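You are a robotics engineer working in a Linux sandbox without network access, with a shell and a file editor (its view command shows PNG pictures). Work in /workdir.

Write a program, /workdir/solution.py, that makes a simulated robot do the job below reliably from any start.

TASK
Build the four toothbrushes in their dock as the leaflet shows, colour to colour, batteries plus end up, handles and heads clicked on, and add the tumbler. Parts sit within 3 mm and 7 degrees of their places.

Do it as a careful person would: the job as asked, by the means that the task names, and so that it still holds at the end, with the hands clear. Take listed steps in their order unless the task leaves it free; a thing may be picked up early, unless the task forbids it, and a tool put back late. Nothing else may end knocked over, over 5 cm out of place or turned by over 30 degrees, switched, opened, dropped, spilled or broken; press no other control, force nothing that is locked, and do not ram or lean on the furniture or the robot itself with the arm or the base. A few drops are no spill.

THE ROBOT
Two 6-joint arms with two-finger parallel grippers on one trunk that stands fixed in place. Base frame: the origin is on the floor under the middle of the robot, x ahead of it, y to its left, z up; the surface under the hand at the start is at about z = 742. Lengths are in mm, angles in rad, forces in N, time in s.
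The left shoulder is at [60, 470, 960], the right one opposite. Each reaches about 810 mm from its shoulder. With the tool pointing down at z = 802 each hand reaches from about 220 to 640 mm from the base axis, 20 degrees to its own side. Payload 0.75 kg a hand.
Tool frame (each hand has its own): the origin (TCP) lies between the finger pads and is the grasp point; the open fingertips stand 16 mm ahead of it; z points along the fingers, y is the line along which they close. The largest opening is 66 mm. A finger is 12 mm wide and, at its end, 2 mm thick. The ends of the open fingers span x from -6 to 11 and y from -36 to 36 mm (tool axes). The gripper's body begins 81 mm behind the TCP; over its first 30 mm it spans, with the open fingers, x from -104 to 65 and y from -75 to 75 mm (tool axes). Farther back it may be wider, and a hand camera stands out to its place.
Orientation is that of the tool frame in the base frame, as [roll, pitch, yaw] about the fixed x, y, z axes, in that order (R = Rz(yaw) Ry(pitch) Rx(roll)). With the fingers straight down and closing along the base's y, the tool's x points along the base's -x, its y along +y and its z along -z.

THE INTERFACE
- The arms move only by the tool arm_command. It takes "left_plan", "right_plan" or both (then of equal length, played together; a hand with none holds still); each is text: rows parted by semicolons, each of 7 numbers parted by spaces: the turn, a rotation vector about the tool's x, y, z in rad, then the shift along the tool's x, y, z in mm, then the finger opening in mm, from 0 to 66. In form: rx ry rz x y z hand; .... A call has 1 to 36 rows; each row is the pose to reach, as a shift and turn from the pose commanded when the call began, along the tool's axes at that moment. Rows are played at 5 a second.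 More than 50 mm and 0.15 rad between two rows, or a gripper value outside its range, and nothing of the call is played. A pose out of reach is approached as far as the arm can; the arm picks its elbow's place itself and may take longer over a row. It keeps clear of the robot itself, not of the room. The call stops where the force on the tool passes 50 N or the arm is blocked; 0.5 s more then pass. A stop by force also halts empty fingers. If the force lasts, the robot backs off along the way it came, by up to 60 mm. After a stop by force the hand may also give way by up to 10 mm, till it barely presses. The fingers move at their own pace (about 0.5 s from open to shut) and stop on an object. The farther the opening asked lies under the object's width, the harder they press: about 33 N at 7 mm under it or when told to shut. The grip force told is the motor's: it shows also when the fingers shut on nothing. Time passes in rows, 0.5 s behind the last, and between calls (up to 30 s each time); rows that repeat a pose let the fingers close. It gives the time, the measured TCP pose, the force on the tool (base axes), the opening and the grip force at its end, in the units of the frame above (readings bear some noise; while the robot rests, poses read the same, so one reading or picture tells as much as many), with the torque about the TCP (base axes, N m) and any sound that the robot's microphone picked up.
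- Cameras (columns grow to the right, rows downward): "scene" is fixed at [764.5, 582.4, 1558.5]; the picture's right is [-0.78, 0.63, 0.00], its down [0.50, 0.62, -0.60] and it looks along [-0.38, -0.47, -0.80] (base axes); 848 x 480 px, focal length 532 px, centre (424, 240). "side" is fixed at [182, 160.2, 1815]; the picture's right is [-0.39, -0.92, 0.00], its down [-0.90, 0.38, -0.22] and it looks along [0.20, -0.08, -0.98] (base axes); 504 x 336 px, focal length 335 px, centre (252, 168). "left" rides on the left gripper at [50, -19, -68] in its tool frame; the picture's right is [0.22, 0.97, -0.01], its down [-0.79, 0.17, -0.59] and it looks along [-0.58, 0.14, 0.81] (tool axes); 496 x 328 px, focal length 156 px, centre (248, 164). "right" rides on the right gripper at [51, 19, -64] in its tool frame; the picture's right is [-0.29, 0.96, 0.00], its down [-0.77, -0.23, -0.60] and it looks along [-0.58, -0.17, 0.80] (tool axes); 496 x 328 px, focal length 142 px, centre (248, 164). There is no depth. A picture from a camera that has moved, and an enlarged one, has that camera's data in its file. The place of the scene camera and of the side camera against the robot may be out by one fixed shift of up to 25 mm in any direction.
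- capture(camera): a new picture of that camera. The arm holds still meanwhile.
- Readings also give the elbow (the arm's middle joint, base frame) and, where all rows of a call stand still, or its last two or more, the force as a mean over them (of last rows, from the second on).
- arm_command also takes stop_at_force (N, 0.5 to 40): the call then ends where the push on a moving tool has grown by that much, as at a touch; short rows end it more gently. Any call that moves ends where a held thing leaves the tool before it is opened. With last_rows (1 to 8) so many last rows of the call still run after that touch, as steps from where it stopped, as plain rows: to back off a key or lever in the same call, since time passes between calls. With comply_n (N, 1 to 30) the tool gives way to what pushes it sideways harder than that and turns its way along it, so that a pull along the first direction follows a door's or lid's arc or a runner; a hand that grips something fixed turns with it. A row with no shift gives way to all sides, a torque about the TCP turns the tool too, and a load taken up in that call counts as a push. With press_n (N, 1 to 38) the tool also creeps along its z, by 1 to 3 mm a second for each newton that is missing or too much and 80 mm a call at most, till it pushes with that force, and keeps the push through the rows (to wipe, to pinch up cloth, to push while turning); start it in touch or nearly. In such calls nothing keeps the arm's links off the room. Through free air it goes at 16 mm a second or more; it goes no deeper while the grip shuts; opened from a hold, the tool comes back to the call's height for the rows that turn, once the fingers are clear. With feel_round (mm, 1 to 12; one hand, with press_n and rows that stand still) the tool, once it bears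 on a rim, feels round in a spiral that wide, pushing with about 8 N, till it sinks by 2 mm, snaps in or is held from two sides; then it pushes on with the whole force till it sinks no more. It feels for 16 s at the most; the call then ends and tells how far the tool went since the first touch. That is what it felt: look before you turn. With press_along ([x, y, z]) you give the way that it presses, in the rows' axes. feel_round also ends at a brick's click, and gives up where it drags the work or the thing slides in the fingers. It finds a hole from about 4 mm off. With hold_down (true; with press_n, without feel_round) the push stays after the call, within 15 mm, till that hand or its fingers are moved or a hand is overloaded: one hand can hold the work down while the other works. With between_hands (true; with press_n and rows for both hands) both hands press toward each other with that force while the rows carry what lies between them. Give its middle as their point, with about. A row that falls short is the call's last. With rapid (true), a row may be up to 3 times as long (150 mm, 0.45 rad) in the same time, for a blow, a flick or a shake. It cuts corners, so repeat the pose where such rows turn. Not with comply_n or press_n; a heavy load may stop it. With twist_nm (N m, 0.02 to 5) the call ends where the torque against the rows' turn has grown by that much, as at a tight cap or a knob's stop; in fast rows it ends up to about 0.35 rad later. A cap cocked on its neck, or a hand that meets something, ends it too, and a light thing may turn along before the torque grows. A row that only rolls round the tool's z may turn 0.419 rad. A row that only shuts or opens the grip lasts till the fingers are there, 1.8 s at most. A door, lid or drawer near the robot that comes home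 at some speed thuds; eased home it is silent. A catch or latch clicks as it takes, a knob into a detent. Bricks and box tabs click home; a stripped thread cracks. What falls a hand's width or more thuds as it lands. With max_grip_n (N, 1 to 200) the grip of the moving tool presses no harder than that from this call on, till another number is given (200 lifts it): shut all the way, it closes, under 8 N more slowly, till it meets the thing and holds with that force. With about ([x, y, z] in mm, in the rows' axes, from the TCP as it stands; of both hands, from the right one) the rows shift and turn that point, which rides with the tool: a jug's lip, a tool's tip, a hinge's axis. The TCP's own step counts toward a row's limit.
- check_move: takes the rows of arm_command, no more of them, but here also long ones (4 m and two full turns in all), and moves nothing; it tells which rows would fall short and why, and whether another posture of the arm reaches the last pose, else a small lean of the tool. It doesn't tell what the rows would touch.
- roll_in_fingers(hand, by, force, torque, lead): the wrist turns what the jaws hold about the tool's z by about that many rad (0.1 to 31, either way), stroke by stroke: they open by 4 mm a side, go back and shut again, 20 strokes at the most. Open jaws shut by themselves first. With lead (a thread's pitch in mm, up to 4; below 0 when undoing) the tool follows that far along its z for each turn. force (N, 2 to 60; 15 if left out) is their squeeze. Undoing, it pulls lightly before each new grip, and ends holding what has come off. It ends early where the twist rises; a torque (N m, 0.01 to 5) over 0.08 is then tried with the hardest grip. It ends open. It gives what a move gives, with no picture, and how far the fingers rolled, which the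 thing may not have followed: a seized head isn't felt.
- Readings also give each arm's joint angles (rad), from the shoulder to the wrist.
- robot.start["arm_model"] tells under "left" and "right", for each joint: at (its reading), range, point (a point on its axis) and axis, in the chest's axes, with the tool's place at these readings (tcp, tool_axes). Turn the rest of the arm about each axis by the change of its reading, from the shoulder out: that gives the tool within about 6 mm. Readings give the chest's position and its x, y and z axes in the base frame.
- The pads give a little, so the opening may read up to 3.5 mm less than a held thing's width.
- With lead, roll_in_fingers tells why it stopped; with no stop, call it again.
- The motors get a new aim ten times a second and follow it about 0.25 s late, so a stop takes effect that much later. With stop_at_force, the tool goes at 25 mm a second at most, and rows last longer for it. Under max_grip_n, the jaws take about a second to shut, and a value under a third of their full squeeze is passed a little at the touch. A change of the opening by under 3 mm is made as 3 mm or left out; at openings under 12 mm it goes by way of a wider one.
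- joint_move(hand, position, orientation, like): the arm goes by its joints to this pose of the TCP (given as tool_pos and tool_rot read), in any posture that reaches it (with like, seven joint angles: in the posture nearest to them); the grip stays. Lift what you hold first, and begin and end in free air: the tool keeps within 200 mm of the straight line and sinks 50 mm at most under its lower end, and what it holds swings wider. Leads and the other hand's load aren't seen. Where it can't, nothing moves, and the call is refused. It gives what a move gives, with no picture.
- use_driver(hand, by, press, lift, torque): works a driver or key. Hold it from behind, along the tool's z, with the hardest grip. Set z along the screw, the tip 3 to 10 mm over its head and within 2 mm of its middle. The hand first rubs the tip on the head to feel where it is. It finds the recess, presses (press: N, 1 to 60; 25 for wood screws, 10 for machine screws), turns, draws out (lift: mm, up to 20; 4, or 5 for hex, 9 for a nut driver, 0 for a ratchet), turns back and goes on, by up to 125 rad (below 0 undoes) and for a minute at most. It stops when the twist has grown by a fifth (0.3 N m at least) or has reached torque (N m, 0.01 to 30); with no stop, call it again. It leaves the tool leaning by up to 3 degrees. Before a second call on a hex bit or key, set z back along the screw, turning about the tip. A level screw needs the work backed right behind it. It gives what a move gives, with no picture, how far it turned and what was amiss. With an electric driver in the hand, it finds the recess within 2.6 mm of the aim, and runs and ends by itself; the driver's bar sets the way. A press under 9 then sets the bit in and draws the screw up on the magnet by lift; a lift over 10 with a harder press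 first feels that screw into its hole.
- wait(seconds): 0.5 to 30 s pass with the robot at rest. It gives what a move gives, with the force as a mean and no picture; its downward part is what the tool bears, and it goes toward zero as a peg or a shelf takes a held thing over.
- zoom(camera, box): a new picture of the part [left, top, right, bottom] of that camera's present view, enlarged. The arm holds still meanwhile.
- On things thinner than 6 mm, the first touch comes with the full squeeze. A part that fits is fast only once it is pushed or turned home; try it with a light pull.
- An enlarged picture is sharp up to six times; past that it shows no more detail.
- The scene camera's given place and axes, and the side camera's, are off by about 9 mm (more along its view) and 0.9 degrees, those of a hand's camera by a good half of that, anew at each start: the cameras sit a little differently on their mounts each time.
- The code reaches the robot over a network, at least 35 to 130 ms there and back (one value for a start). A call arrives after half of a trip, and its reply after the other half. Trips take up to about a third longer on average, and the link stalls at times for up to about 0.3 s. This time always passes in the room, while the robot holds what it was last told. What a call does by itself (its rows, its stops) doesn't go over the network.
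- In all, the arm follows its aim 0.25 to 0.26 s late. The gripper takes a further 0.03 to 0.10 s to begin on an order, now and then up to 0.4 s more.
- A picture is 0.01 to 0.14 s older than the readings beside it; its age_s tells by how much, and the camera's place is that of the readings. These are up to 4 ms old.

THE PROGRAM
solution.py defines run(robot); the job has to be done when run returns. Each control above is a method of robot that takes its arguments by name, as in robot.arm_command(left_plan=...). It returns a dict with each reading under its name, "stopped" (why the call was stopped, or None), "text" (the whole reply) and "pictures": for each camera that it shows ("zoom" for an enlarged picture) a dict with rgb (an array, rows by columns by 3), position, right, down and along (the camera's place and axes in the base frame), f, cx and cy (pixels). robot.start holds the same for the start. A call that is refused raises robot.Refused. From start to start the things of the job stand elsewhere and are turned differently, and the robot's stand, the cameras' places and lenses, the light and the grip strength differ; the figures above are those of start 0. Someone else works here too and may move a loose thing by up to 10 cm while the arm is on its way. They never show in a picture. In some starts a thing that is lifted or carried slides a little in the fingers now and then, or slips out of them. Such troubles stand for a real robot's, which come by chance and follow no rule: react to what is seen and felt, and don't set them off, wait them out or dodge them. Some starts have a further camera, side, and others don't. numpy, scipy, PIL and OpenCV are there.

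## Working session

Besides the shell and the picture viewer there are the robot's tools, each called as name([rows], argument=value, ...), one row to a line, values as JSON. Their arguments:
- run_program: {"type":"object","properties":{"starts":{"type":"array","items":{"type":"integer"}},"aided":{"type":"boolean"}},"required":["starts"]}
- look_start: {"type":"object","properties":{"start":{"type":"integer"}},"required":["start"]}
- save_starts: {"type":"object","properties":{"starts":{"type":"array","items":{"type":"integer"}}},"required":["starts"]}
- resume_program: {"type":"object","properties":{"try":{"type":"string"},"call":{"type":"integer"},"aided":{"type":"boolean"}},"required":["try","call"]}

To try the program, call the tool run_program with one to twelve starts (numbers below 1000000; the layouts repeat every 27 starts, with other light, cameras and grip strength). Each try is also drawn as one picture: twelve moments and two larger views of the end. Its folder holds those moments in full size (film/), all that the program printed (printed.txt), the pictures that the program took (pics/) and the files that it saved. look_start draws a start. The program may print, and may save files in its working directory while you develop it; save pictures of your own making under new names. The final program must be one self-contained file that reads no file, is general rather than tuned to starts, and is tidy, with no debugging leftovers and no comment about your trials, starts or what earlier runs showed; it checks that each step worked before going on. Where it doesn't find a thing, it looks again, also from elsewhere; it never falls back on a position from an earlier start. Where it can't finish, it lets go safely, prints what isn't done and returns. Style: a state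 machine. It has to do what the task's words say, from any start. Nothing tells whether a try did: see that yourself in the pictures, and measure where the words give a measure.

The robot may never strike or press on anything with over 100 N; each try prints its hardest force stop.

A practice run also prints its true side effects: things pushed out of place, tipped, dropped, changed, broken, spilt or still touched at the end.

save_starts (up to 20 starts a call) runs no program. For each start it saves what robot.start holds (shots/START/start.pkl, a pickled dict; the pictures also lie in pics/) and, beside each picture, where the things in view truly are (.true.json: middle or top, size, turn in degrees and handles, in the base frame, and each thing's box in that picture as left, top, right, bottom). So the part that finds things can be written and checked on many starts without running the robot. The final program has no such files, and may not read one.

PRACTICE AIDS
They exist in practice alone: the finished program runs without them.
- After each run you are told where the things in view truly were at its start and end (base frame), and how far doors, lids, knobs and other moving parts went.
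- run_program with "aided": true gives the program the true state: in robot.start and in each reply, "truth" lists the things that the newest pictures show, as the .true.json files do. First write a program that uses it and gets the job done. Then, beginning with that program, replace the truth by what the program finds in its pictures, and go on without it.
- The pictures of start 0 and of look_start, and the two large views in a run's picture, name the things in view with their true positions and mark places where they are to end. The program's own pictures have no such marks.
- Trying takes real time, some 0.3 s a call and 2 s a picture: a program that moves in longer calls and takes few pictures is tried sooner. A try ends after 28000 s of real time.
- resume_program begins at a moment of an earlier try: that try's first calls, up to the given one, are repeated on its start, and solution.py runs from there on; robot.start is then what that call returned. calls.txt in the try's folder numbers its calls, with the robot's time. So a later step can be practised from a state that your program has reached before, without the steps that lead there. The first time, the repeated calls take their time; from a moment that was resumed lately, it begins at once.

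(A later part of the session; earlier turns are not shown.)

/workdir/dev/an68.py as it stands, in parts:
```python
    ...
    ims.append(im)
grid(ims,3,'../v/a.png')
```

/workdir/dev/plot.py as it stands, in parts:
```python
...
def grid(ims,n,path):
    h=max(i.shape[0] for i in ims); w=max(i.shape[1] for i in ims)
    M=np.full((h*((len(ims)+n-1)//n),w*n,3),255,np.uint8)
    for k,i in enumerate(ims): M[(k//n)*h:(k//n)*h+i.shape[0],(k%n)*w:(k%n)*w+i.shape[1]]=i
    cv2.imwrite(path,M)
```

run_program(starts=[22,16,17,18,25,14], aided=true)

```text
start 22: the program ran to its end; ended at 1158 s after 822 calls; force stops 0; side effects: none; picture: runs/021_start22/film.png
truly, at the start (base frame, mm): toothbrush dock middle [438.0, 25.0, 754.0], turned -20.0 degrees; orange battery barrel middle [569.0, 186.0, 759.0], turned -177.0 degrees; battery middle [376.0, 200.0, 761.0], turned -49.0 degrees; green battery barrel middle [567.0, 399.0, 759.0], turned 106.0 degrees; battery middle [322.0, 330.0, 761.0], turned -148.0 degrees; purple battery barrel middle [292.0, 161.0, 759.0], turned -51.0 degrees; battery middle [279.0, 316.0, 761.0], turned 71.0 degrees; blue battery barrel middle [272.0, 414.0, 759.0], turned -148.0 degrees; battery middle [413.0, -132.0, 761.0], turned 2.0 degrees; rinsing tumbler middle [493.0, 126.0, 773.0], turned 136.0 degrees; orange motor handle middle [482.0, -496.0, 749.0], turned 132.0 degrees; orange brush head middle [302.0, -283.0, 783.0], turned -91.0 degrees; green motor handle middle [415.0, -311.0, 749.0], turned 100.0 degrees; green brush head middle [320.0, -236.0, 783.0], turned -123.0 degrees; purple motor handle middle [654.0, -347.0, 749.0], turned -110.0 degrees; purple brush head middle [319.0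, -135.0, 783.0], turned -90.0 degrees
truly, at the end (base frame, mm): toothbrush dock middle [438.0, 25.0, 754.0], turned -20.0 degrees; orange battery barrel middle [343.0, 59.0, 773.0], turned 157.0 degrees; green battery barrel middle [388.0, 43.0, 773.0], turned 45.0 degrees; battery middle [388.0, 43.0, 784.0], turned -62.0 degrees; purple battery barrel middle [433.0, 27.0, 773.0], turned -127.0 degrees; battery middle [342.0, 59.0, 784.0], turned -50.0 degrees; blue battery barrel middle [479.0, 10.0, 773.0], turned -81.0 degrees; rinsing tumbler middle [532.0, -9.0, 788.0], turned 34.0 degrees; orange motor handle middle [343.0, 59.0, 831.0], turned -164.0 degrees; orange brush head middle [342.0, 57.0, 892.0], turned -22.0 degrees; green motor handle middle [388.0, 43.0, 831.0], turned -143.0 degrees; green brush head middle [388.0, 41.0, 892.0], turned -18.0 degrees; purple motor handle middle [433.0, 27.0, 831.0], turned -150.0 degrees; purple brush head middle [432.0, 25.0, 892.0], turned -20.0 degrees; blue motor handle middle [479.0, 10.0, 831.0], turned -91.0 degrees; blue brush head middle [479.0, 9.0, 892.0], turned -20.0 degrees
Setback: the orange head is not seen where it was
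All four toothbrushes and the tumbler are in the dock.

start 16: the program ran to its end; ended at 1220 s after 825 calls; force stops 0; side effects: none; picture: runs/021_start16/film.png
truly, at the start (base frame, mm): toothbrush dock middle [436.0, 35.0, 756.0], turned -93.0 degrees; orange battery barrel middle [356.0, 54.0, 761.0], turned 164.0 degrees; battery middle [562.0, 149.0, 764.0], turned 4.0 degrees; green battery barrel middle [630.0, 88.0, 761.0], turned -113.0 degrees; battery middle [556.0, 407.0, 764.0], turned -41.0 degrees; purple battery barrel middle [603.0, 25.0, 761.0], turned 76.0 degrees; battery middle [354.0, 240.0, 764.0], turned 175.0 degrees; blue battery barrel middle [623.0, 179.0, 761.0], turned 173.0 degrees; battery middle [467.0, 399.0, 764.0], turned -6.0 degrees; rinsing tumbler middle [528.0, -105.0, 776.0], turned -13.0 degrees; orange motor handle middle [544.0, -284.0, 751.0], turned -27.0 degrees; orange brush head middle [241.0, -381.0, 786.0], turned -109.0 degrees; green motor handle middle [375.0, -175.0, 751.0], turned -129.0 degrees; green brush head middle [253.0, -258.0, 786.0], turned -87.0 degrees; purple motor handle middle [556.0, 18.0, 751.0], turned -13.0 degrees; purple brush head middle [259.0, -303.0, 786.0], turned -125.0 degrees
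truly, at the end (base frame, mm): toothbrush dock middle [435.0, 36.0, 756.0], turned -93.0 degrees; orange battery barrel middle [442.0, 142.0, 777.0], turned 142.0 degrees; battery middle [436.0, 41.0, 787.0], turned -18.0 degrees; green battery barrel middle [439.0, 92.0, 777.0], turned 117.0 degrees; purple battery barrel middle [436.0, 41.0, 777.0], turned -3.0 degrees; battery middle [433.0, -9.0, 787.0], turned 87.0 degrees; blue battery barrel middle [433.0, -9.0, 777.0], turned 154.0 degrees; battery middle [439.0, 92.0, 787.0], turned -39.0 degrees; rinsing tumbler middle [430.0, -67.0, 792.0], turned 2.0 degrees; orange motor handle middle [442.0, 142.0, 837.0], turned 91.0 degrees; orange brush head middle [440.0, 142.0, 901.0], turned -94.0 degrees; green motor handle middle [439.0, 92.0, 837.0], turned -157.0 degrees; green brush head middle [437.0, 92.0, 901.0], turned -94.0 degrees; purple motor handle middle [436.0, 41.0, 837.0], turned -157.0 degrees; purple brush head middle [434.0, 41.0, 901.0], turned -94.0 degrees; blue motor handle middle [433.0, -9.0, 837.0], turned -172.0 degrees
All four toothbrushes and the tumbler are in the dock.

start 17: the program ran to its end; ended at 1075 s after 752 calls; force stops 0; side effects: none; picture: runs/021_start17/film.png
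truly, at the start (base frame, mm): toothbrush dock middle [353.0, -70.0, 750.0], turned 98.0 degrees; orange battery barrel middle [482.0, 56.0, 756.0], turned 22.0 degrees; battery middle [529.0, 120.0, 759.0], turned -62.0 degrees; green battery barrel middle [543.0, 228.0, 756.0], turned -173.0 degrees; battery middle [331.0, 313.0, 759.0], turned 9.0 degrees; purple battery barrel middle [308.0, 143.0, 756.0], turned -71.0 degrees; battery middle [532.0, -150.0, 759.0], turned 115.0 degrees; blue battery barrel middle [324.0, 362.0, 756.0], turned 65.0 degrees; battery middle [463.0, -59.0, 759.0], turned -68.0 degrees; rinsing tumbler middle [536.0, 329.0, 772.0], turned -140.0 degrees; orange motor handle middle [548.0, 8.0, 745.0], turned -156.0 degrees; orange brush head middle [230.0, -482.0, 782.0], turned -94.0 degrees; green motor handle middle [536.0, -356.0, 745.0], turned 164.0 degrees; green brush head middle [237.0, -390.0, 782.0], turned -94.0 degrees; purple motor handle middle [476.0, -211.0, 745.0], turned -163.0 degrees; purple brush head middle [233.0, -436.0, 782.0], turned -94.0 degrees
truly, at the end (base frame, mm): toothbrush dock middle [353.0, -70.0, 750.0], turned 98.0 degrees; orange battery barrel middle [368.0, -188.0, 773.0], turned 131.0 degrees; green battery barrel middle [362.0, -132.0, 773.0], turned 100.0 degrees; purple battery barrel middle [354.0, -77.0, 773.0], turned 41.0 degrees; battery middle [346.0, -21.0, 785.0], turned 125.0 degrees; blue battery barrel middle [346.0, -21.0, 773.0], turned -85.0 degrees; battery middle [355.0, -76.0, 785.0], turned -50.0 degrees; rinsing tumbler middle [338.0, 44.0, 790.0], turned 175.0 degrees; orange motor handle middle [368.0, -188.0, 840.0], turned -35.0 degrees; orange brush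 head middle [371.0, -188.0, 911.0], turned 97.0 degrees; green motor handle middle [362.0, -132.0, 840.0], turned -41.0 degrees; green brush head middle [364.0, -132.0, 911.0], turned 98.0 degrees; purple motor handle middle [354.0, -77.0, 840.0], turned -27.0 degrees; purple brush head middle [356.0, -76.0, 911.0], turned 98.0 degrees; blue motor handle middle [346.0, -21.0, 840.0], turned -42.0 degrees; blue brush head middle [348.0, -21.0, 912.0], turned 97.0 degrees
All four toothbrushes and the tumbler are in the dock.

start 18: the program ran to its end; ended at 1122 s after 773 calls; force stops 0; side effects: none; picture: runs/021_start18/film.png
truly, at the start (base frame, mm): toothbrush dock middle [400.0, -54.0, 749.0], turned -103.0 degrees; orange battery barrel middle [510.0, 3.0, 754.0], turned 151.0 degrees; battery middle [620.0, 151.0, 757.0], turned -91.0 degrees; green battery barrel middle [612.0, 392.0, 754.0], turned -131.0 degrees; battery middle [497.0, 268.0, 757.0], turned 13.0 degrees; purple battery barrel middle [662.0, 193.0, 754.0], turned -82.0 degrees; battery middle [347.0, 358.0, 757.0], turned -173.0 degrees; blue battery barrel middle [474.0, 393.0, 754.0], turned -146.0 degrees; battery middle [495.0, -57.0, 757.0], turned -6.0 degrees; rinsing tumbler middle [484.0, -117.0, 769.0], turned 51.0 degrees; orange motor handle middle [429.0, -528.0, 745.0], turned -23.0 degrees; orange brush head middle [294.0, -410.0, 779.0], turned -139.0 degrees; green motor handle middle [444.0, -404.0, 745.0], turned -160.0 degrees; green brush head middle [328.0, -377.0, 779.0], turned -129.0 degrees; purple motor handle middle [571.0, 56.0, 745.0], turned 174.0 degrees; purple brush head middle [314.0, -339.0, 779.0], turned -88.0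 degrees
truly, at the end (base frame, mm): toothbrush dock middle [400.0, -54.0, 749.0], turned -103.0 degrees; orange battery barrel middle [423.0, 47.0, 769.0], turned 130.0 degrees; battery middle [412.0, -1.0, 780.0], turned -127.0 degrees; green battery barrel middle [412.0, -1.0, 769.0], turned 116.0 degrees; battery middle [401.0, -48.0, 779.0], turned -76.0 degrees; purple battery barrel middle [401.0, -48.0, 769.0], turned -109.0 degrees; battery middle [423.0, 47.0, 779.0], turned 60.0 degrees; blue battery barrel middle [391.0, -96.0, 769.0], turned 88.0 degrees; battery middle [391.0, -96.0, 779.0], turned -28.0 degrees; rinsing tumbler middle [378.0, -151.0, 784.0], turned 31.0 degrees; orange motor handle middle [423.0, 47.0, 827.0], turned -173.0 degrees; orange brush head middle [421.0, 47.0, 889.0], turned -100.0 degrees; green motor handle middle [412.0, -1.0, 827.0], turned 180.0 degrees; green brush head middle [411.0, 0.0, 889.0], turned -102.0 degrees; purple motor handle middle [401.0, -48.0, 827.0], turned 147.0 degrees; purple brush head middle [400.0, -47.0, 889.0], turned -103.0 degrees
Setback: the blue barrel is no longer where it was
Setback: the blue barrel is not seen where it was
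Setback: no hand can bring the blue handle to its place
Setback: no hand can bring the blue handle to its place
Setback: no hand can bring the blue handle to its place
Setback: no hand can bring the blue handle to its place
Setback: no hand can bring the blue handle to its place
Setback: the blue handle does not go in
All four toothbrushes and the tumbler are in the dock.

start 25: the program ran to its end; ended at 1061 s after 751 calls; force stops 0; side effects: none; picture: runs/021_start25/film.png
truly, at the start (base frame, mm): toothbrush dock middle [409.0, -126.0, 750.0], turned -98.0 degrees; orange battery barrel middle [414.0, 278.0, 756.0], turned 116.0 degrees; battery middle [354.0, 318.0, 759.0], turned 50.0 degrees; green battery barrel middle [533.0, 39.0, 756.0], turned 25.0 degrees; battery middle [541.0, 267.0, 759.0], turned 88.0 degrees; purple battery barrel middle [642.0, 96.0, 756.0], turned 88.0 degrees; battery middle [507.0, 133.0, 759.0], turned -108.0 degrees; blue battery barrel middle [334.0, 91.0, 756.0], turned -137.0 degrees; battery middle [399.0, 128.0, 759.0], turned -157.0 degrees; rinsing tumbler middle [604.0, -91.0, 772.0], turned 33.0 degrees; orange motor handle middle [591.0, -360.0, 745.0], turned 153.0 degrees; orange brush head middle [260.0, -337.0, 783.0], turned -91.0 degrees; green motor handle middle [518.0, -163.0, 745.0], turned 66.0 degrees; green brush head middle [231.0, -432.0, 783.0], turned -110.0 degrees; purple motor handle middle [520.0, -469.0, 745.0], turned 35.0 degrees; purple brush head middle [256.0, -394.0, 783.0], turned -86.0 degrees
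truly, at the end (base frame, mm): toothbrush dock middle [409.0, -126.0, 750.0], turned -98.0 degrees; battery middle [424.0, -13.0, 784.0], turned 148.0 degrees; green battery barrel middle [417.0, -66.0, 772.0], turned 5.0 degrees; battery middle [417.0, -67.0, 784.0], turned 114.0 degrees; purple battery barrel middle [410.0, -120.0, 772.0], turned 24.0 degrees; blue battery barrel middle [403.0, -173.0, 772.0], turned 140.0 degrees; battery middle [403.0, -173.0, 784.0], turned -96.0 degrees; rinsing tumbler middle [394.0, -236.0, 788.0], turned 111.0 degrees; orange motor handle middle [424.0, -13.0, 837.0], turned -177.0 degrees; orange brush head middle [422.0, -13.0, 905.0], turned -97.0 degrees; green motor handle middle [417.0, -66.0, 837.0], turned 102.0 degrees; green brush head middle [415.0, -66.0, 906.0], turned -98.0 degrees; purple motor handle middle [410.0, -120.0, 837.0], turned 154.0 degrees; purple brush head middle [408.0, -120.0, 905.0], turned -98.0 degrees; blue motor handle middle [403.0, -173.0, 837.0], turned -19.0 degrees; blue brush head middle [401.0, -173.0, 905.0], turned -97.0 degrees
All four toothbrushes and the tumbler are in the dock.

start 14: the program ran to its end; ended at 1226 s after 847 calls; force stops 0; side effects: none; picture: runs/021_start14/film.png
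truly, at the start (base frame, mm): toothbrush dock middle [348.0, 173.0, 754.0], turned -79.0 degrees; orange battery barrel middle [184.0, 615.0, 759.0], turned -153.0 degrees; battery middle [388.0, 659.0, 762.0], turned -108.0 degrees; green battery barrel middle [571.0, 230.0, 759.0], turned -96.0 degrees; battery middle [282.0, 126.0, 762.0], turned -177.0 degrees; purple battery barrel middle [318.0, 560.0, 759.0], turned -32.0 degrees; battery middle [234.0, 199.0, 762.0], turned -139.0 degrees; blue battery barrel middle [492.0, 191.0, 759.0], turned -61.0 degrees; battery middle [369.0, 364.0, 762.0], turned 178.0 degrees; rinsing tumbler middle [444.0, 244.0, 775.0], turned -77.0 degrees; orange motor handle middle [489.0, -27.0, 748.0], turned -100.0 degrees; orange brush head middle [267.0, -100.0, 785.0], turned -66.0 degrees; green motor handle middle [454.0, -252.0, 748.0], turned 164.0 degrees; green brush head middle [263.0, -70.0, 785.0], turned -61.0 degrees; purple motor handle middle [385.0, -57.0, 748.0], turned -3.0 degrees; purple brush head middle [249.0, 8.0, 785.0], turned -40.0 degrees
truly, at the end (base frame, mm): toothbrush dock middle [348.0, 173.0, 754.0], turned -79.0 degrees; orange battery barrel middle [327.0, 285.0, 776.0], turned -56.0 degrees; battery middle [338.0, 232.0, 787.0], turned 164.0 degrees; green battery barrel middle [337.0, 232.0, 776.0], turned 178.0 degrees; battery middle [348.0, 180.0, 787.0], turned 166.0 degrees; purple battery barrel middle [347.0, 180.0, 776.0], turned 98.0 degrees; battery middle [358.0, 127.0, 787.0], turned -100.0 degrees; blue battery barrel middle [358.0, 126.0, 776.0], turned 135.0 degrees; battery middle [327.0, 284.0, 787.0], turned 164.0 degrees; rinsing tumbler middle [370.0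, 64.0, 792.0], turned 58.0 degrees; orange motor handle middle [327.0, 285.0, 840.0], turned 36.0 degrees; orange brush head middle [325.0, 284.0, 909.0], turned -79.0 degrees; green motor handle middle [337.0, 232.0, 840.0], turned -140.0 degrees; green brush head middle [335.0, 231.0, 909.0], turned -81.0 degrees; purple motor handle middle [347.0, 180.0, 840.0], turned 89.0 degrees; purple brush head middle [346.0, 179.0, 909.0], turned -81.0 degrees
Setback: the left arm stopped: stopped in row 5 (left hand): the held thing left the tool; the commanded pose is now the measured one
Setback: the left arm stopped: stopped in row 7 (left hand): the held thing left the tool; the commanded pose is now the measured one
All four toothbrushes and the tumbler are in the dock.
```

```bash
cd /workdir/runs/020_start22 && ls pics | sed -n 9,14p; cat pics/$(ls pics | grep json | sed -n 10p); echo; awk '$2>735 && $2<900' calls.txt | awk '{printf "%s:%s:%s ", $1,$2,substr($4,1,1)}'; ls film
```

```text
006_zoom.json
006_zoom.png
011_zoom.json
011_zoom.png
013_zoom.json
013_zoom.png
{"position": [367.0, 2.1, 986.0], "right": [-0.298, -0.9394, -0.1698], "down": [-0.9374, 0.2543, 0.2379], "along": [-0.1802, 0.23, -0.9564], "f": 308.5, "cx": 232.2, "cy": 288.5, "age_s": 0.093}
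515:736.2:a 516:737.4:a 517:740.0:a 518:740.8:j 519:743.0:a 520:743.1:z 521:743.2:z 522:745.9:a 523:745.9:z 524:746.2:z 525:746.4:z 526:746.6:z 527:746.9:c 528:748.6:a 529:751.2:a 530:751.3:z 531:752.8:a 532:755.0:a 533:756.2:a 534:756.2:z 535:757.6:a 536:760.0:a 537:760.2:z 538:760.3:z 539:761.1:j 540:767.3:a 541:767.4:z 542:769.4:a 543:769.5:z 544:769.6:z 545:770.8:a 546:771.8:a 547:772.8:a 548:773.7:a 549:774.7:a 550:776.5:a 551:777.7:a 552:779.5:a 553:781.1:a 554:781.2:z 555:781.3:z 556:783.1:a 557:783.9:j 558:786.5:a 559:786.5:z 560:789.2:a 561:789.3:z 562:791.1:a 563:791.1:z 564:791.2:z 565:793.1:a 566:796.8:a 567:798.7:a 568:798.8:z 569:801.8:a 570:803.8:a 571:803.8:z 572:806.0:j 573:813.4:a 574:814.2:j 575:815.3:a 576:819.3:a 577:823.1:a 578:823.2:z 579:823.3:z 580:828.3:a 581:828.4:z 582:828.5:z 583:833.0:a 584:833.0:c 585:833.1:z 586:835.4:a 587:835.5:c 588:835.5:z 589:838.0:a 590:838.1:c 591:838.1:z 592:838.3:z 593:840.5:a 594:840.6:c 595:840.7:z 596:841.5:j 597:845.1:a 598:848.7:a 599:848.8:c 600:848.9:z 601:849.0:z 602:851.0:z 603:851.1:z 604:851.2:z 605:853.8:a 606:853.9:z 607:855.8:z 608:856.0:z 609:856.1:z 610:858.6:z 611:858.8:z 612:861.1:z 613:861.3:z 614:861.4:z 615:863.6:a 616:863.6:z 617:863.8:c 618:865.4:a 619:870.5:a 620:870.6:z 621:872.0:a 622:874.6:a 623:875.8:a 624:878.3:a 625:878.4:z 626:879.2:j 627:884.2:a 628:884.3:z 629:886.5:a 630:886.5:z 631:886.6:z 632:888.5:a 633:892.1:a 634:892.1:z 635:892.2:z 636:897.8:a 637:897.9:z 00_0s.png
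01_61s.png
02_133s.png
03_243s.png
04_379s.png
05_583s.png
06_859s.png
07_1067s.png
08_1317s.png
09_1711s.png
10_2111s.png
11_2595s.png
```

```bash
cd /workdir/dev && cat plot.py | head -30; cat > show2.py <<'EOF'
"""show2.py run n n n: pictures by call number from a final-build run"""
from common import *
ims=[]
for a in sys.argv[1:]:
    if 'start' in a: P={int(os.path.basename(f).split('_')[0])-1:f for f in glob.glob('/workdir/runs/%s/pics/*.png'%a)}; continue
    r=[int(x) for x in a.split('-')]
    for n in sorted(k for k in P if r[0]<=k<=r[-1]):
        im=cv2.imread(P[n]); cv2.putText(im,str(n),(5,20),0,.7,(255,255,255),2); ims.append(im)
grid(ims,min(4,len(ims)),'../v/a.png')
EOF
ls ../runs/020_start22/pics | grep png | grep "^5[3-6]" | tr '\n' ' '; python show2.py 020_start22 530-579
```

```text
import numpy as np, cv2
COL=[(200,60,0),(0,0,220),(0,150,0),(160,0,160),(0,140,200),(90,90,90),(0,0,0),(200,200,0)]
def panel(series,title='',w=400,h=260,line=True,xl=None,yl=None):
    im=np.full((h,w,3),255,np.uint8)
    X=np.concatenate([np.asarray(s[0],float) for s in series]);Y=np.concatenate([np.asarray(s[1],float) for s in series])
    x0,x1=xl or (np.nanmin(X),np.nanmax(X)+1e-9);y0,y1=yl or (np.nanmin(Y),np.nanmax(Y)+1e-9)
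    fx=lambda x:(40+(np.asarray(x)-x0)/(x1-x0)*(w-50)); fy=lambda y:(h-20-(np.asarray(y)-y0)/(y1-y0)*(h-40))
    def ticks(a,b):
        st=10**np.floor(np.log10((b-a)/2)); st*= 5 if (b-a)/st>15 else 2 if (b-a)/st>7 else 1
        return np.arange(np.ceil(a/st)*st,b,st)
    for t in ticks(x0,x1): cv2.line(im,(int(fx(t)),20),(int(fx(t)),h-20),(225,)*3); cv2.putText(im,'%g'%round(t,6),(int(fx(t))-10,h-6),0,.35,(0,0,0))
    for t in ticks(y0,y1): cv2.line(im,(40,int(fy(t))),(w-10,int(fy(t))),(225,)*3); cv2.putText(im,'%g'%round(t,6),(2,int(fy(t))+4),0,.35,(0,0,0))
    for i,(x,y) in enumerate(series):
        P=np.c_[fx(x),fy(y)]; P=P[np.isfinite(P).all(1)].round().astype(np.int32)
        if line: cv2.polylines(im,[P],False,COL[i%8],1,cv2.LINE_AA)
        for p in P: cv2.circle(im,tuple(map(int,p)),2 if len(P)<400 else 1,COL[i%8],-1)
    cv2.putText(im,title,(45,14),0,.45,(0,0,0))
    return im
def grid(ims,n,path):
    h=max(i.shape[0] for i in ims); w=max(i.shape[1] for i in ims)
    M=np.full((h*((len(ims)+n-1)//n),w*n,3),255,np.uint8)
    for k,i in enumerate(ims): M[(k//n)*h:(k//n)*h+i.shape[0],(k%n)*w:(k%n)*w+i.shape[1]]=i
    cv2.imwrite(path,M)
530_zoom.png 531_zoom.png 533_zoom.png 534_right.png 537_zoom.png 542_zoom.png 545_zoom.png 547_zoom.png 548_zoom.png 566_zoom.png 567_zoom.png 569_zoom.png 
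```

View /workdir/v/a.png

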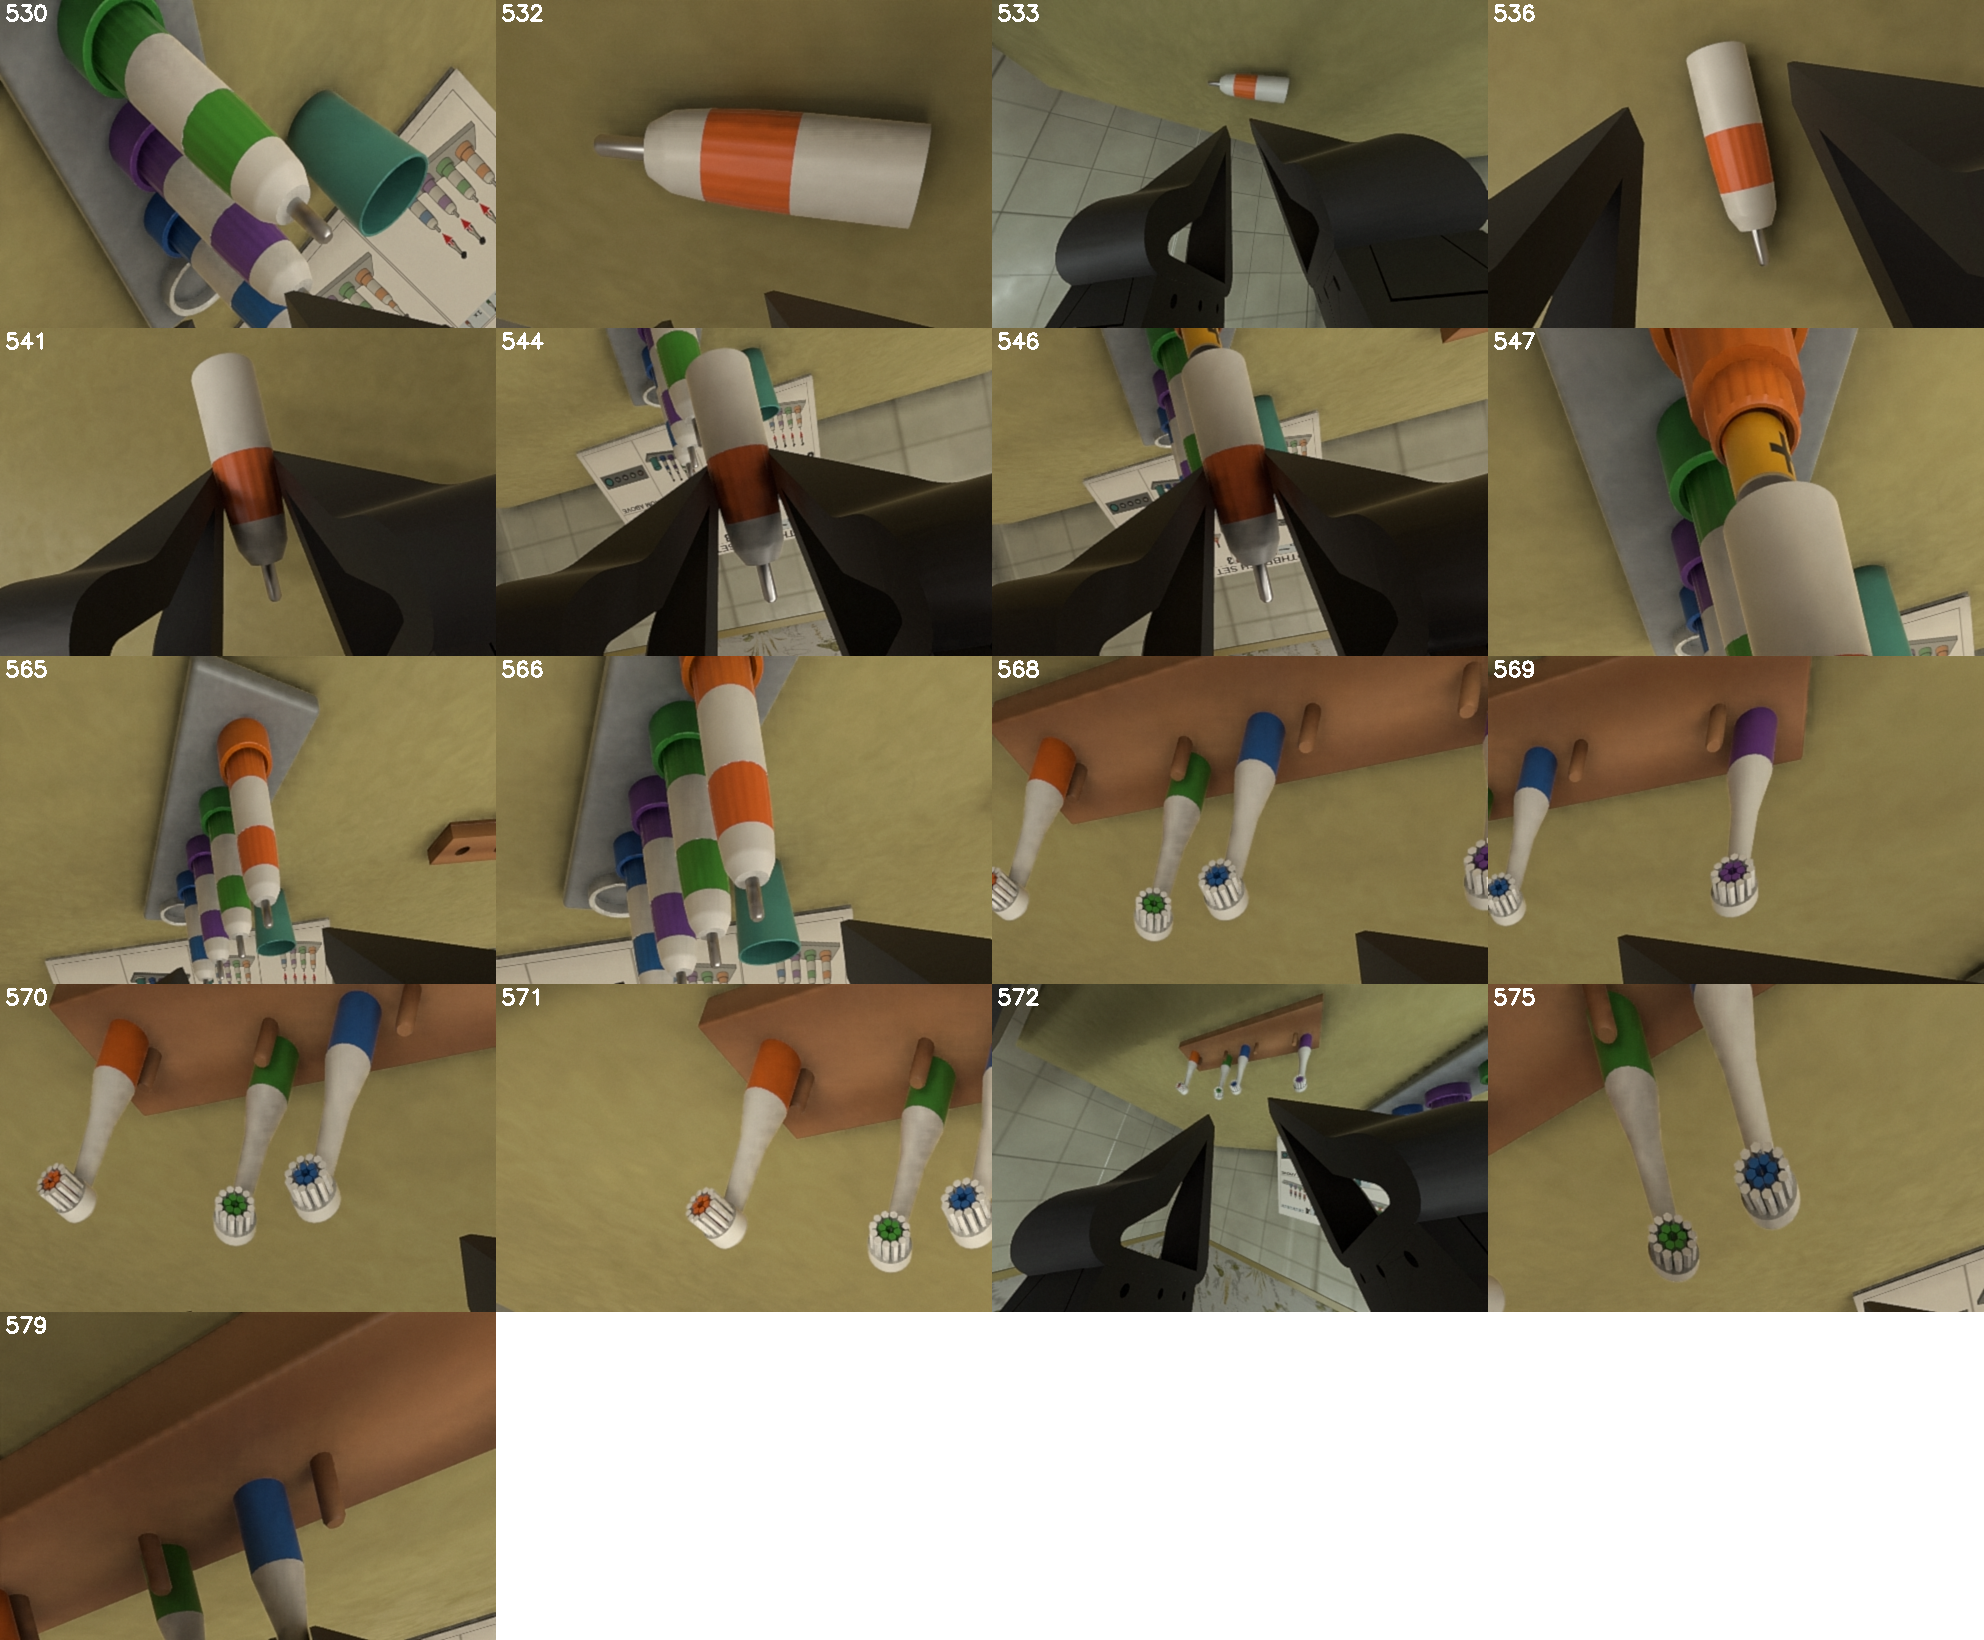

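```bash
cd /workdir/dev && python show2.py 020_start22 580-632
```

```text
(no output)
```

View /workdir/v/a.png

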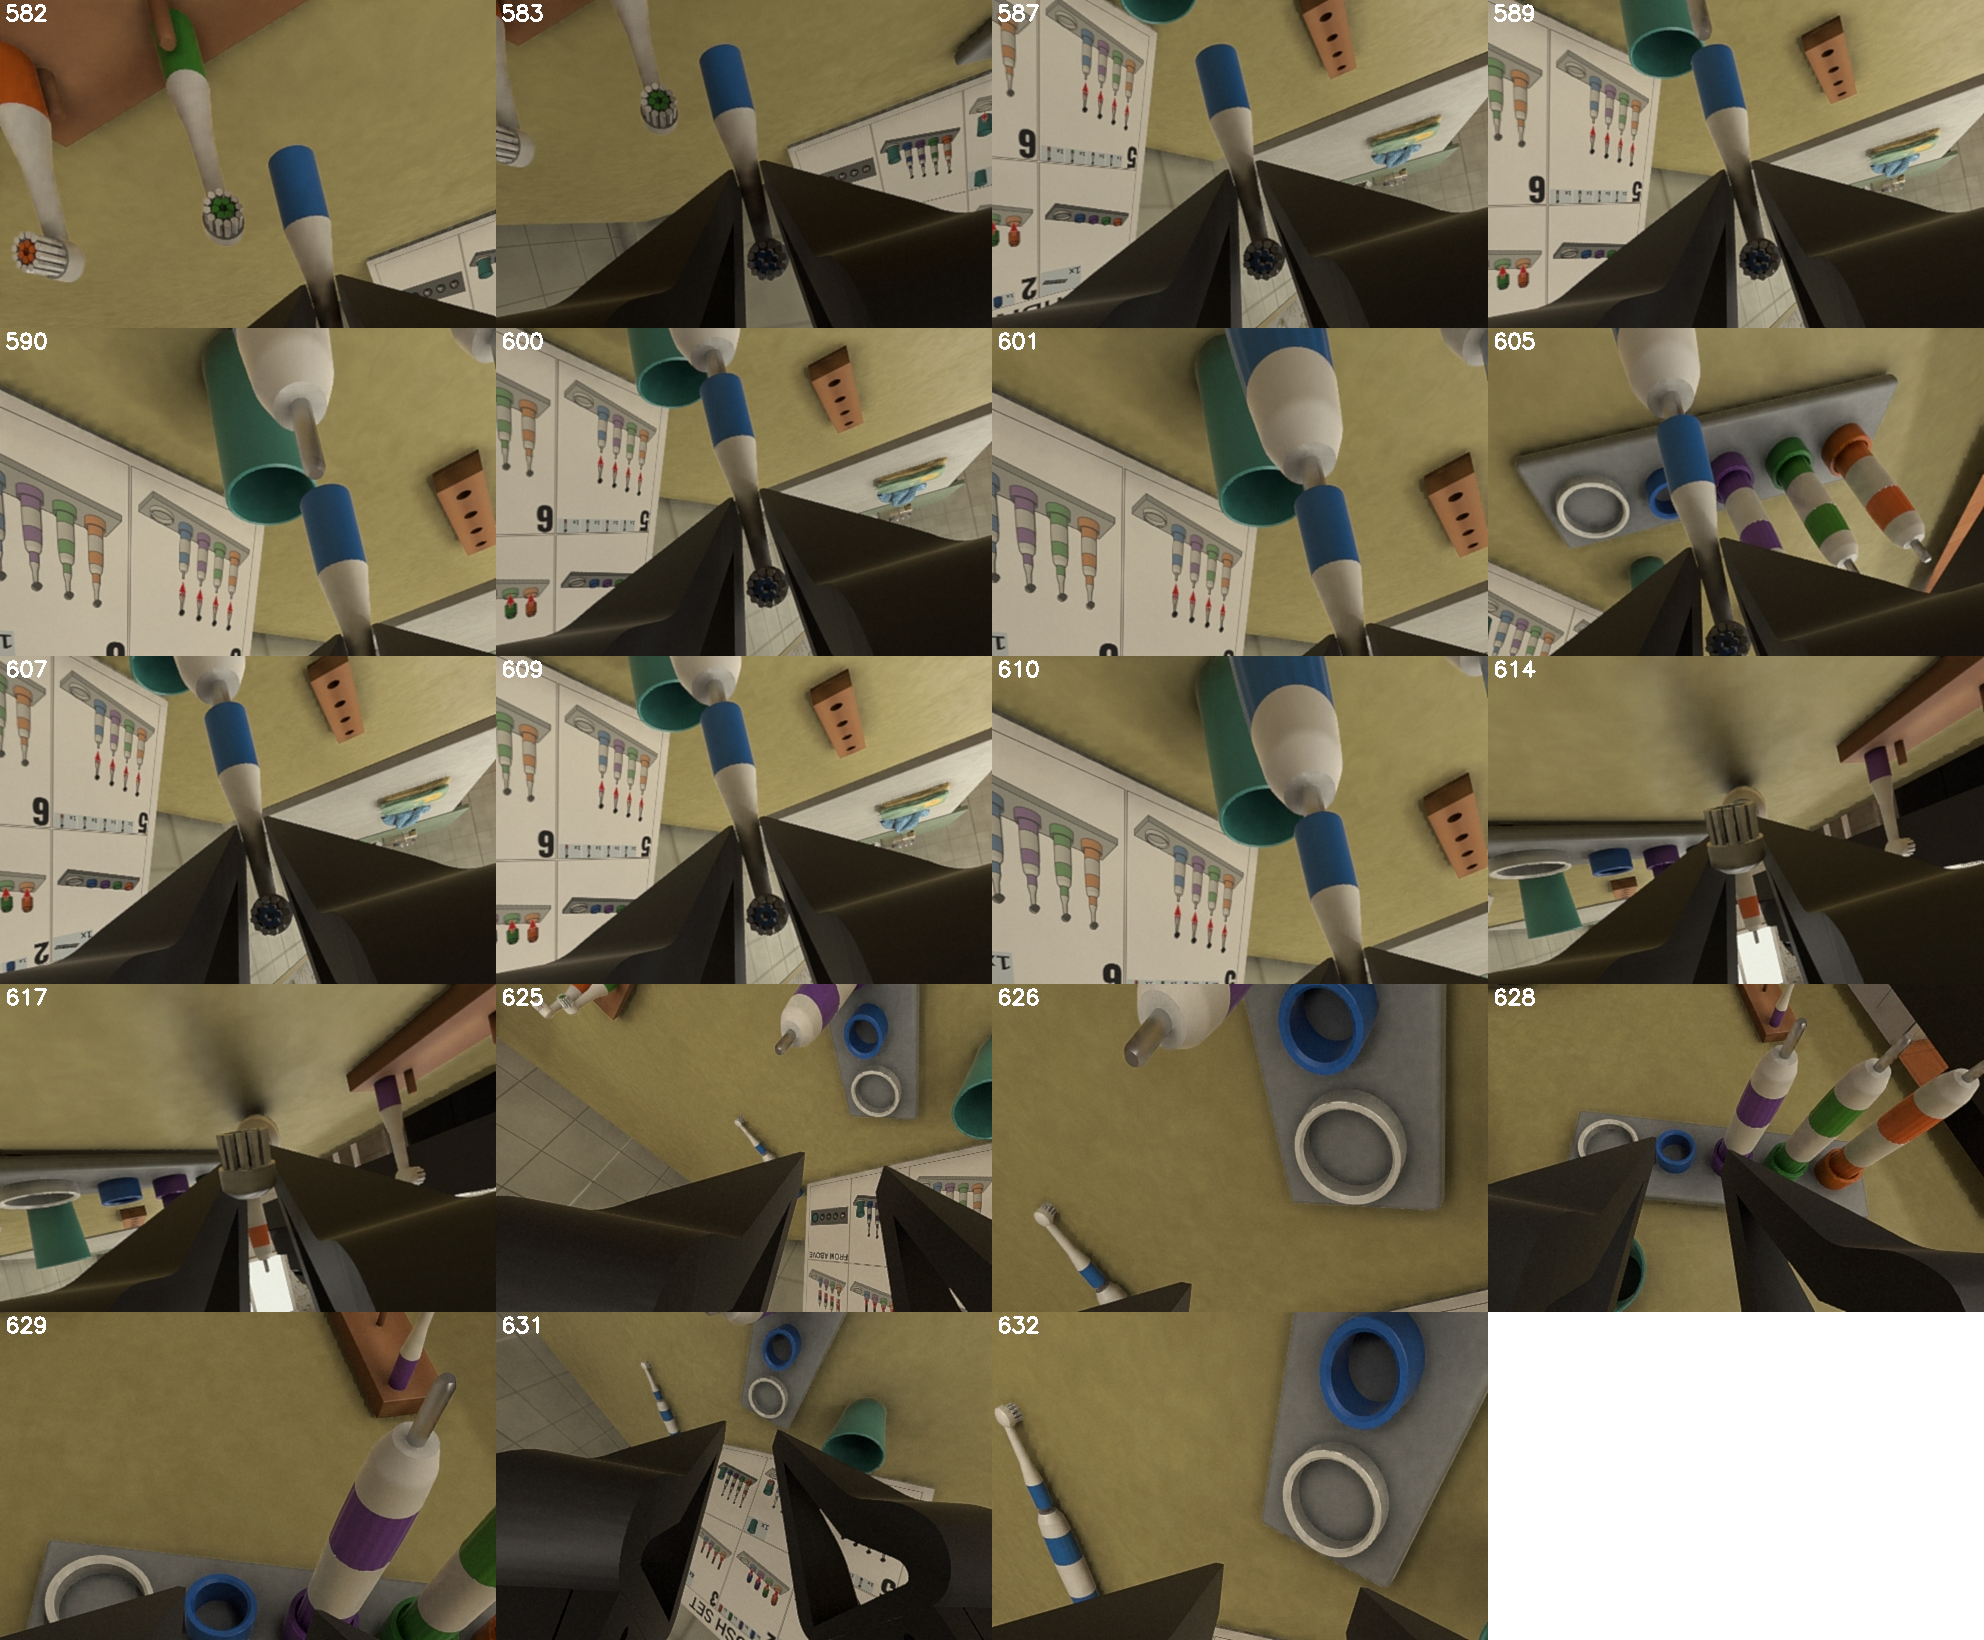

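View /workdir/runs/020_start25/film.png

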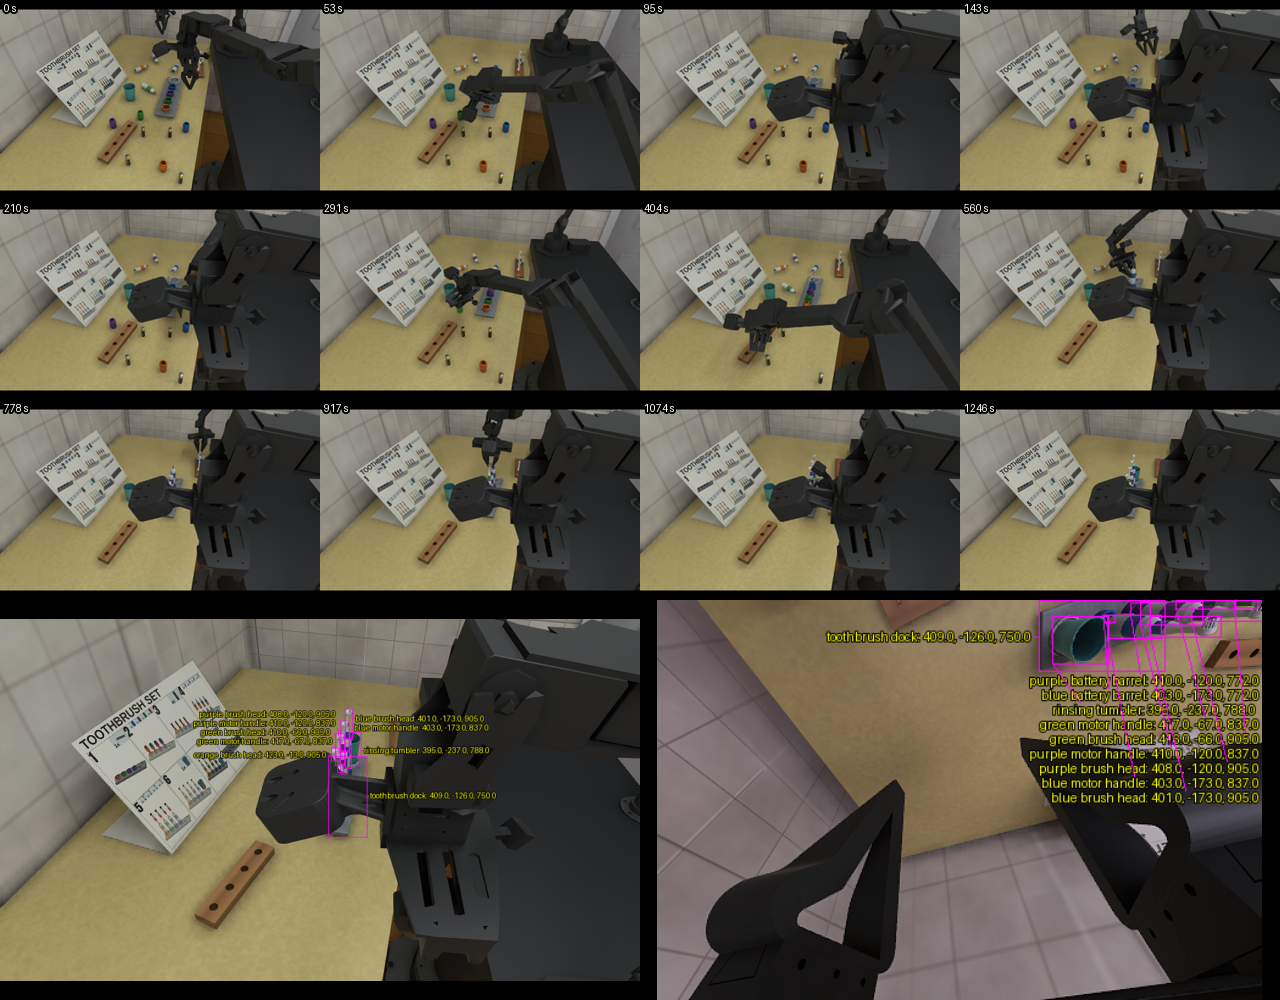

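```bash
cd /workdir/dev && cat > show3.py <<'EOF'
"""show3.py run from to [step]: thumbnails from a final-build run"""
from common import *
P={int(os.path.basename(f).split('_')[0])-1:f for f in glob.glob('/workdir/runs/%s/pics/*.png'%sys.argv[1])}
ims=[]
for n in sorted(k for k in P if int(sys.argv[2])<=k<=int(sys.argv[3]))[::int((sys.argv+[1])[4])]:
    im=cv2.resize(cv2.imread(P[n]),(165,109),interpolation=cv2.INTER_AREA); cv2.putText(im,str(n),(2,12),0,.45,(255,255,255),1); ims.append(im)
grid(ims,10,'../v/a.png'); print(len(ims),max(P))
EOF
python show3.py 020_start25 490 720
```

```text
69 935
```

View /workdir/v/a.png

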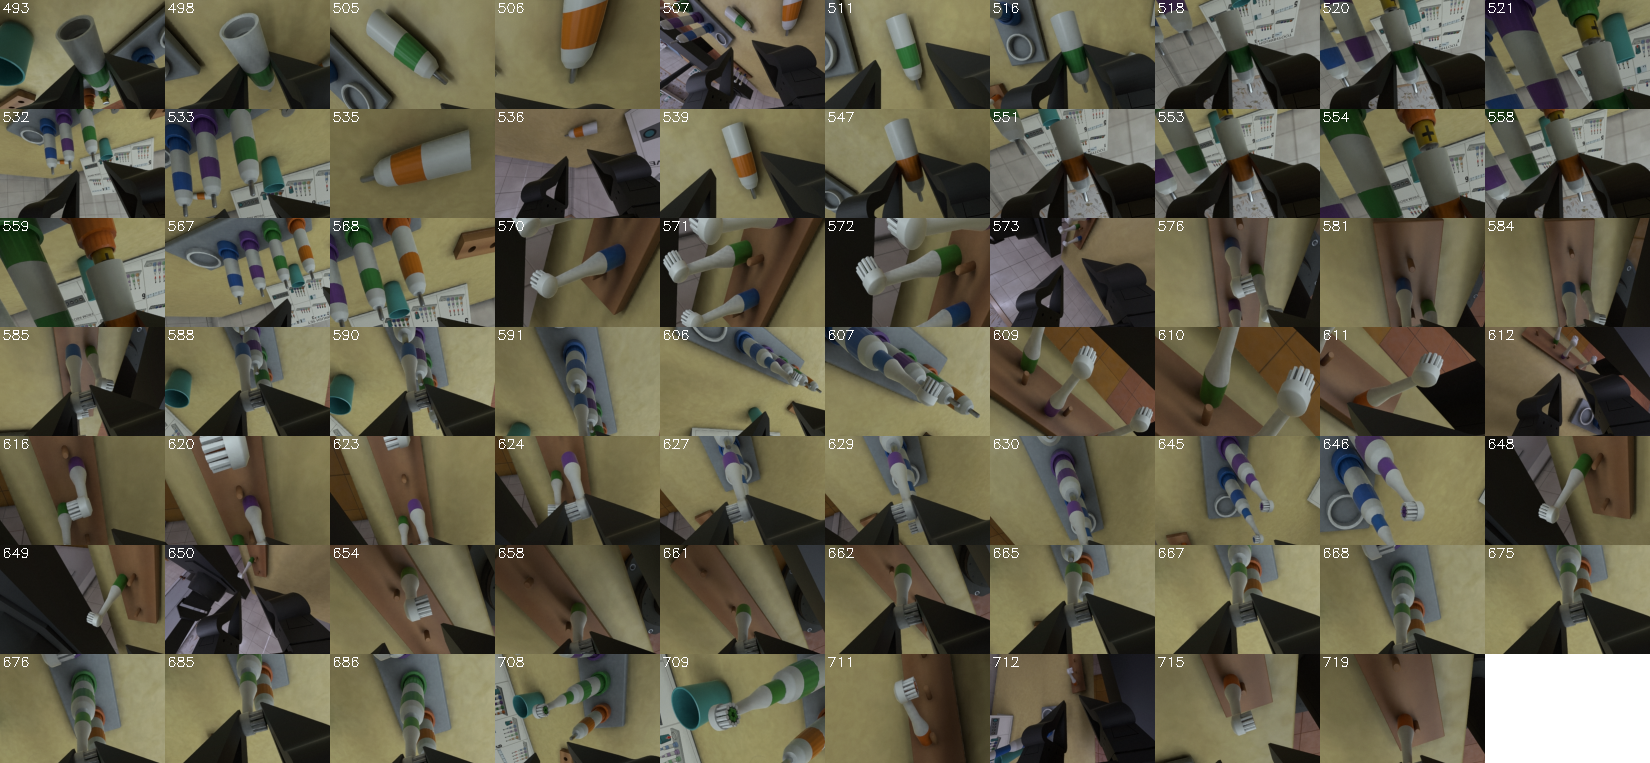

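```bash
cd /workdir/dev && python show3.py 020_start25 720 880
```

```text
58 935
```

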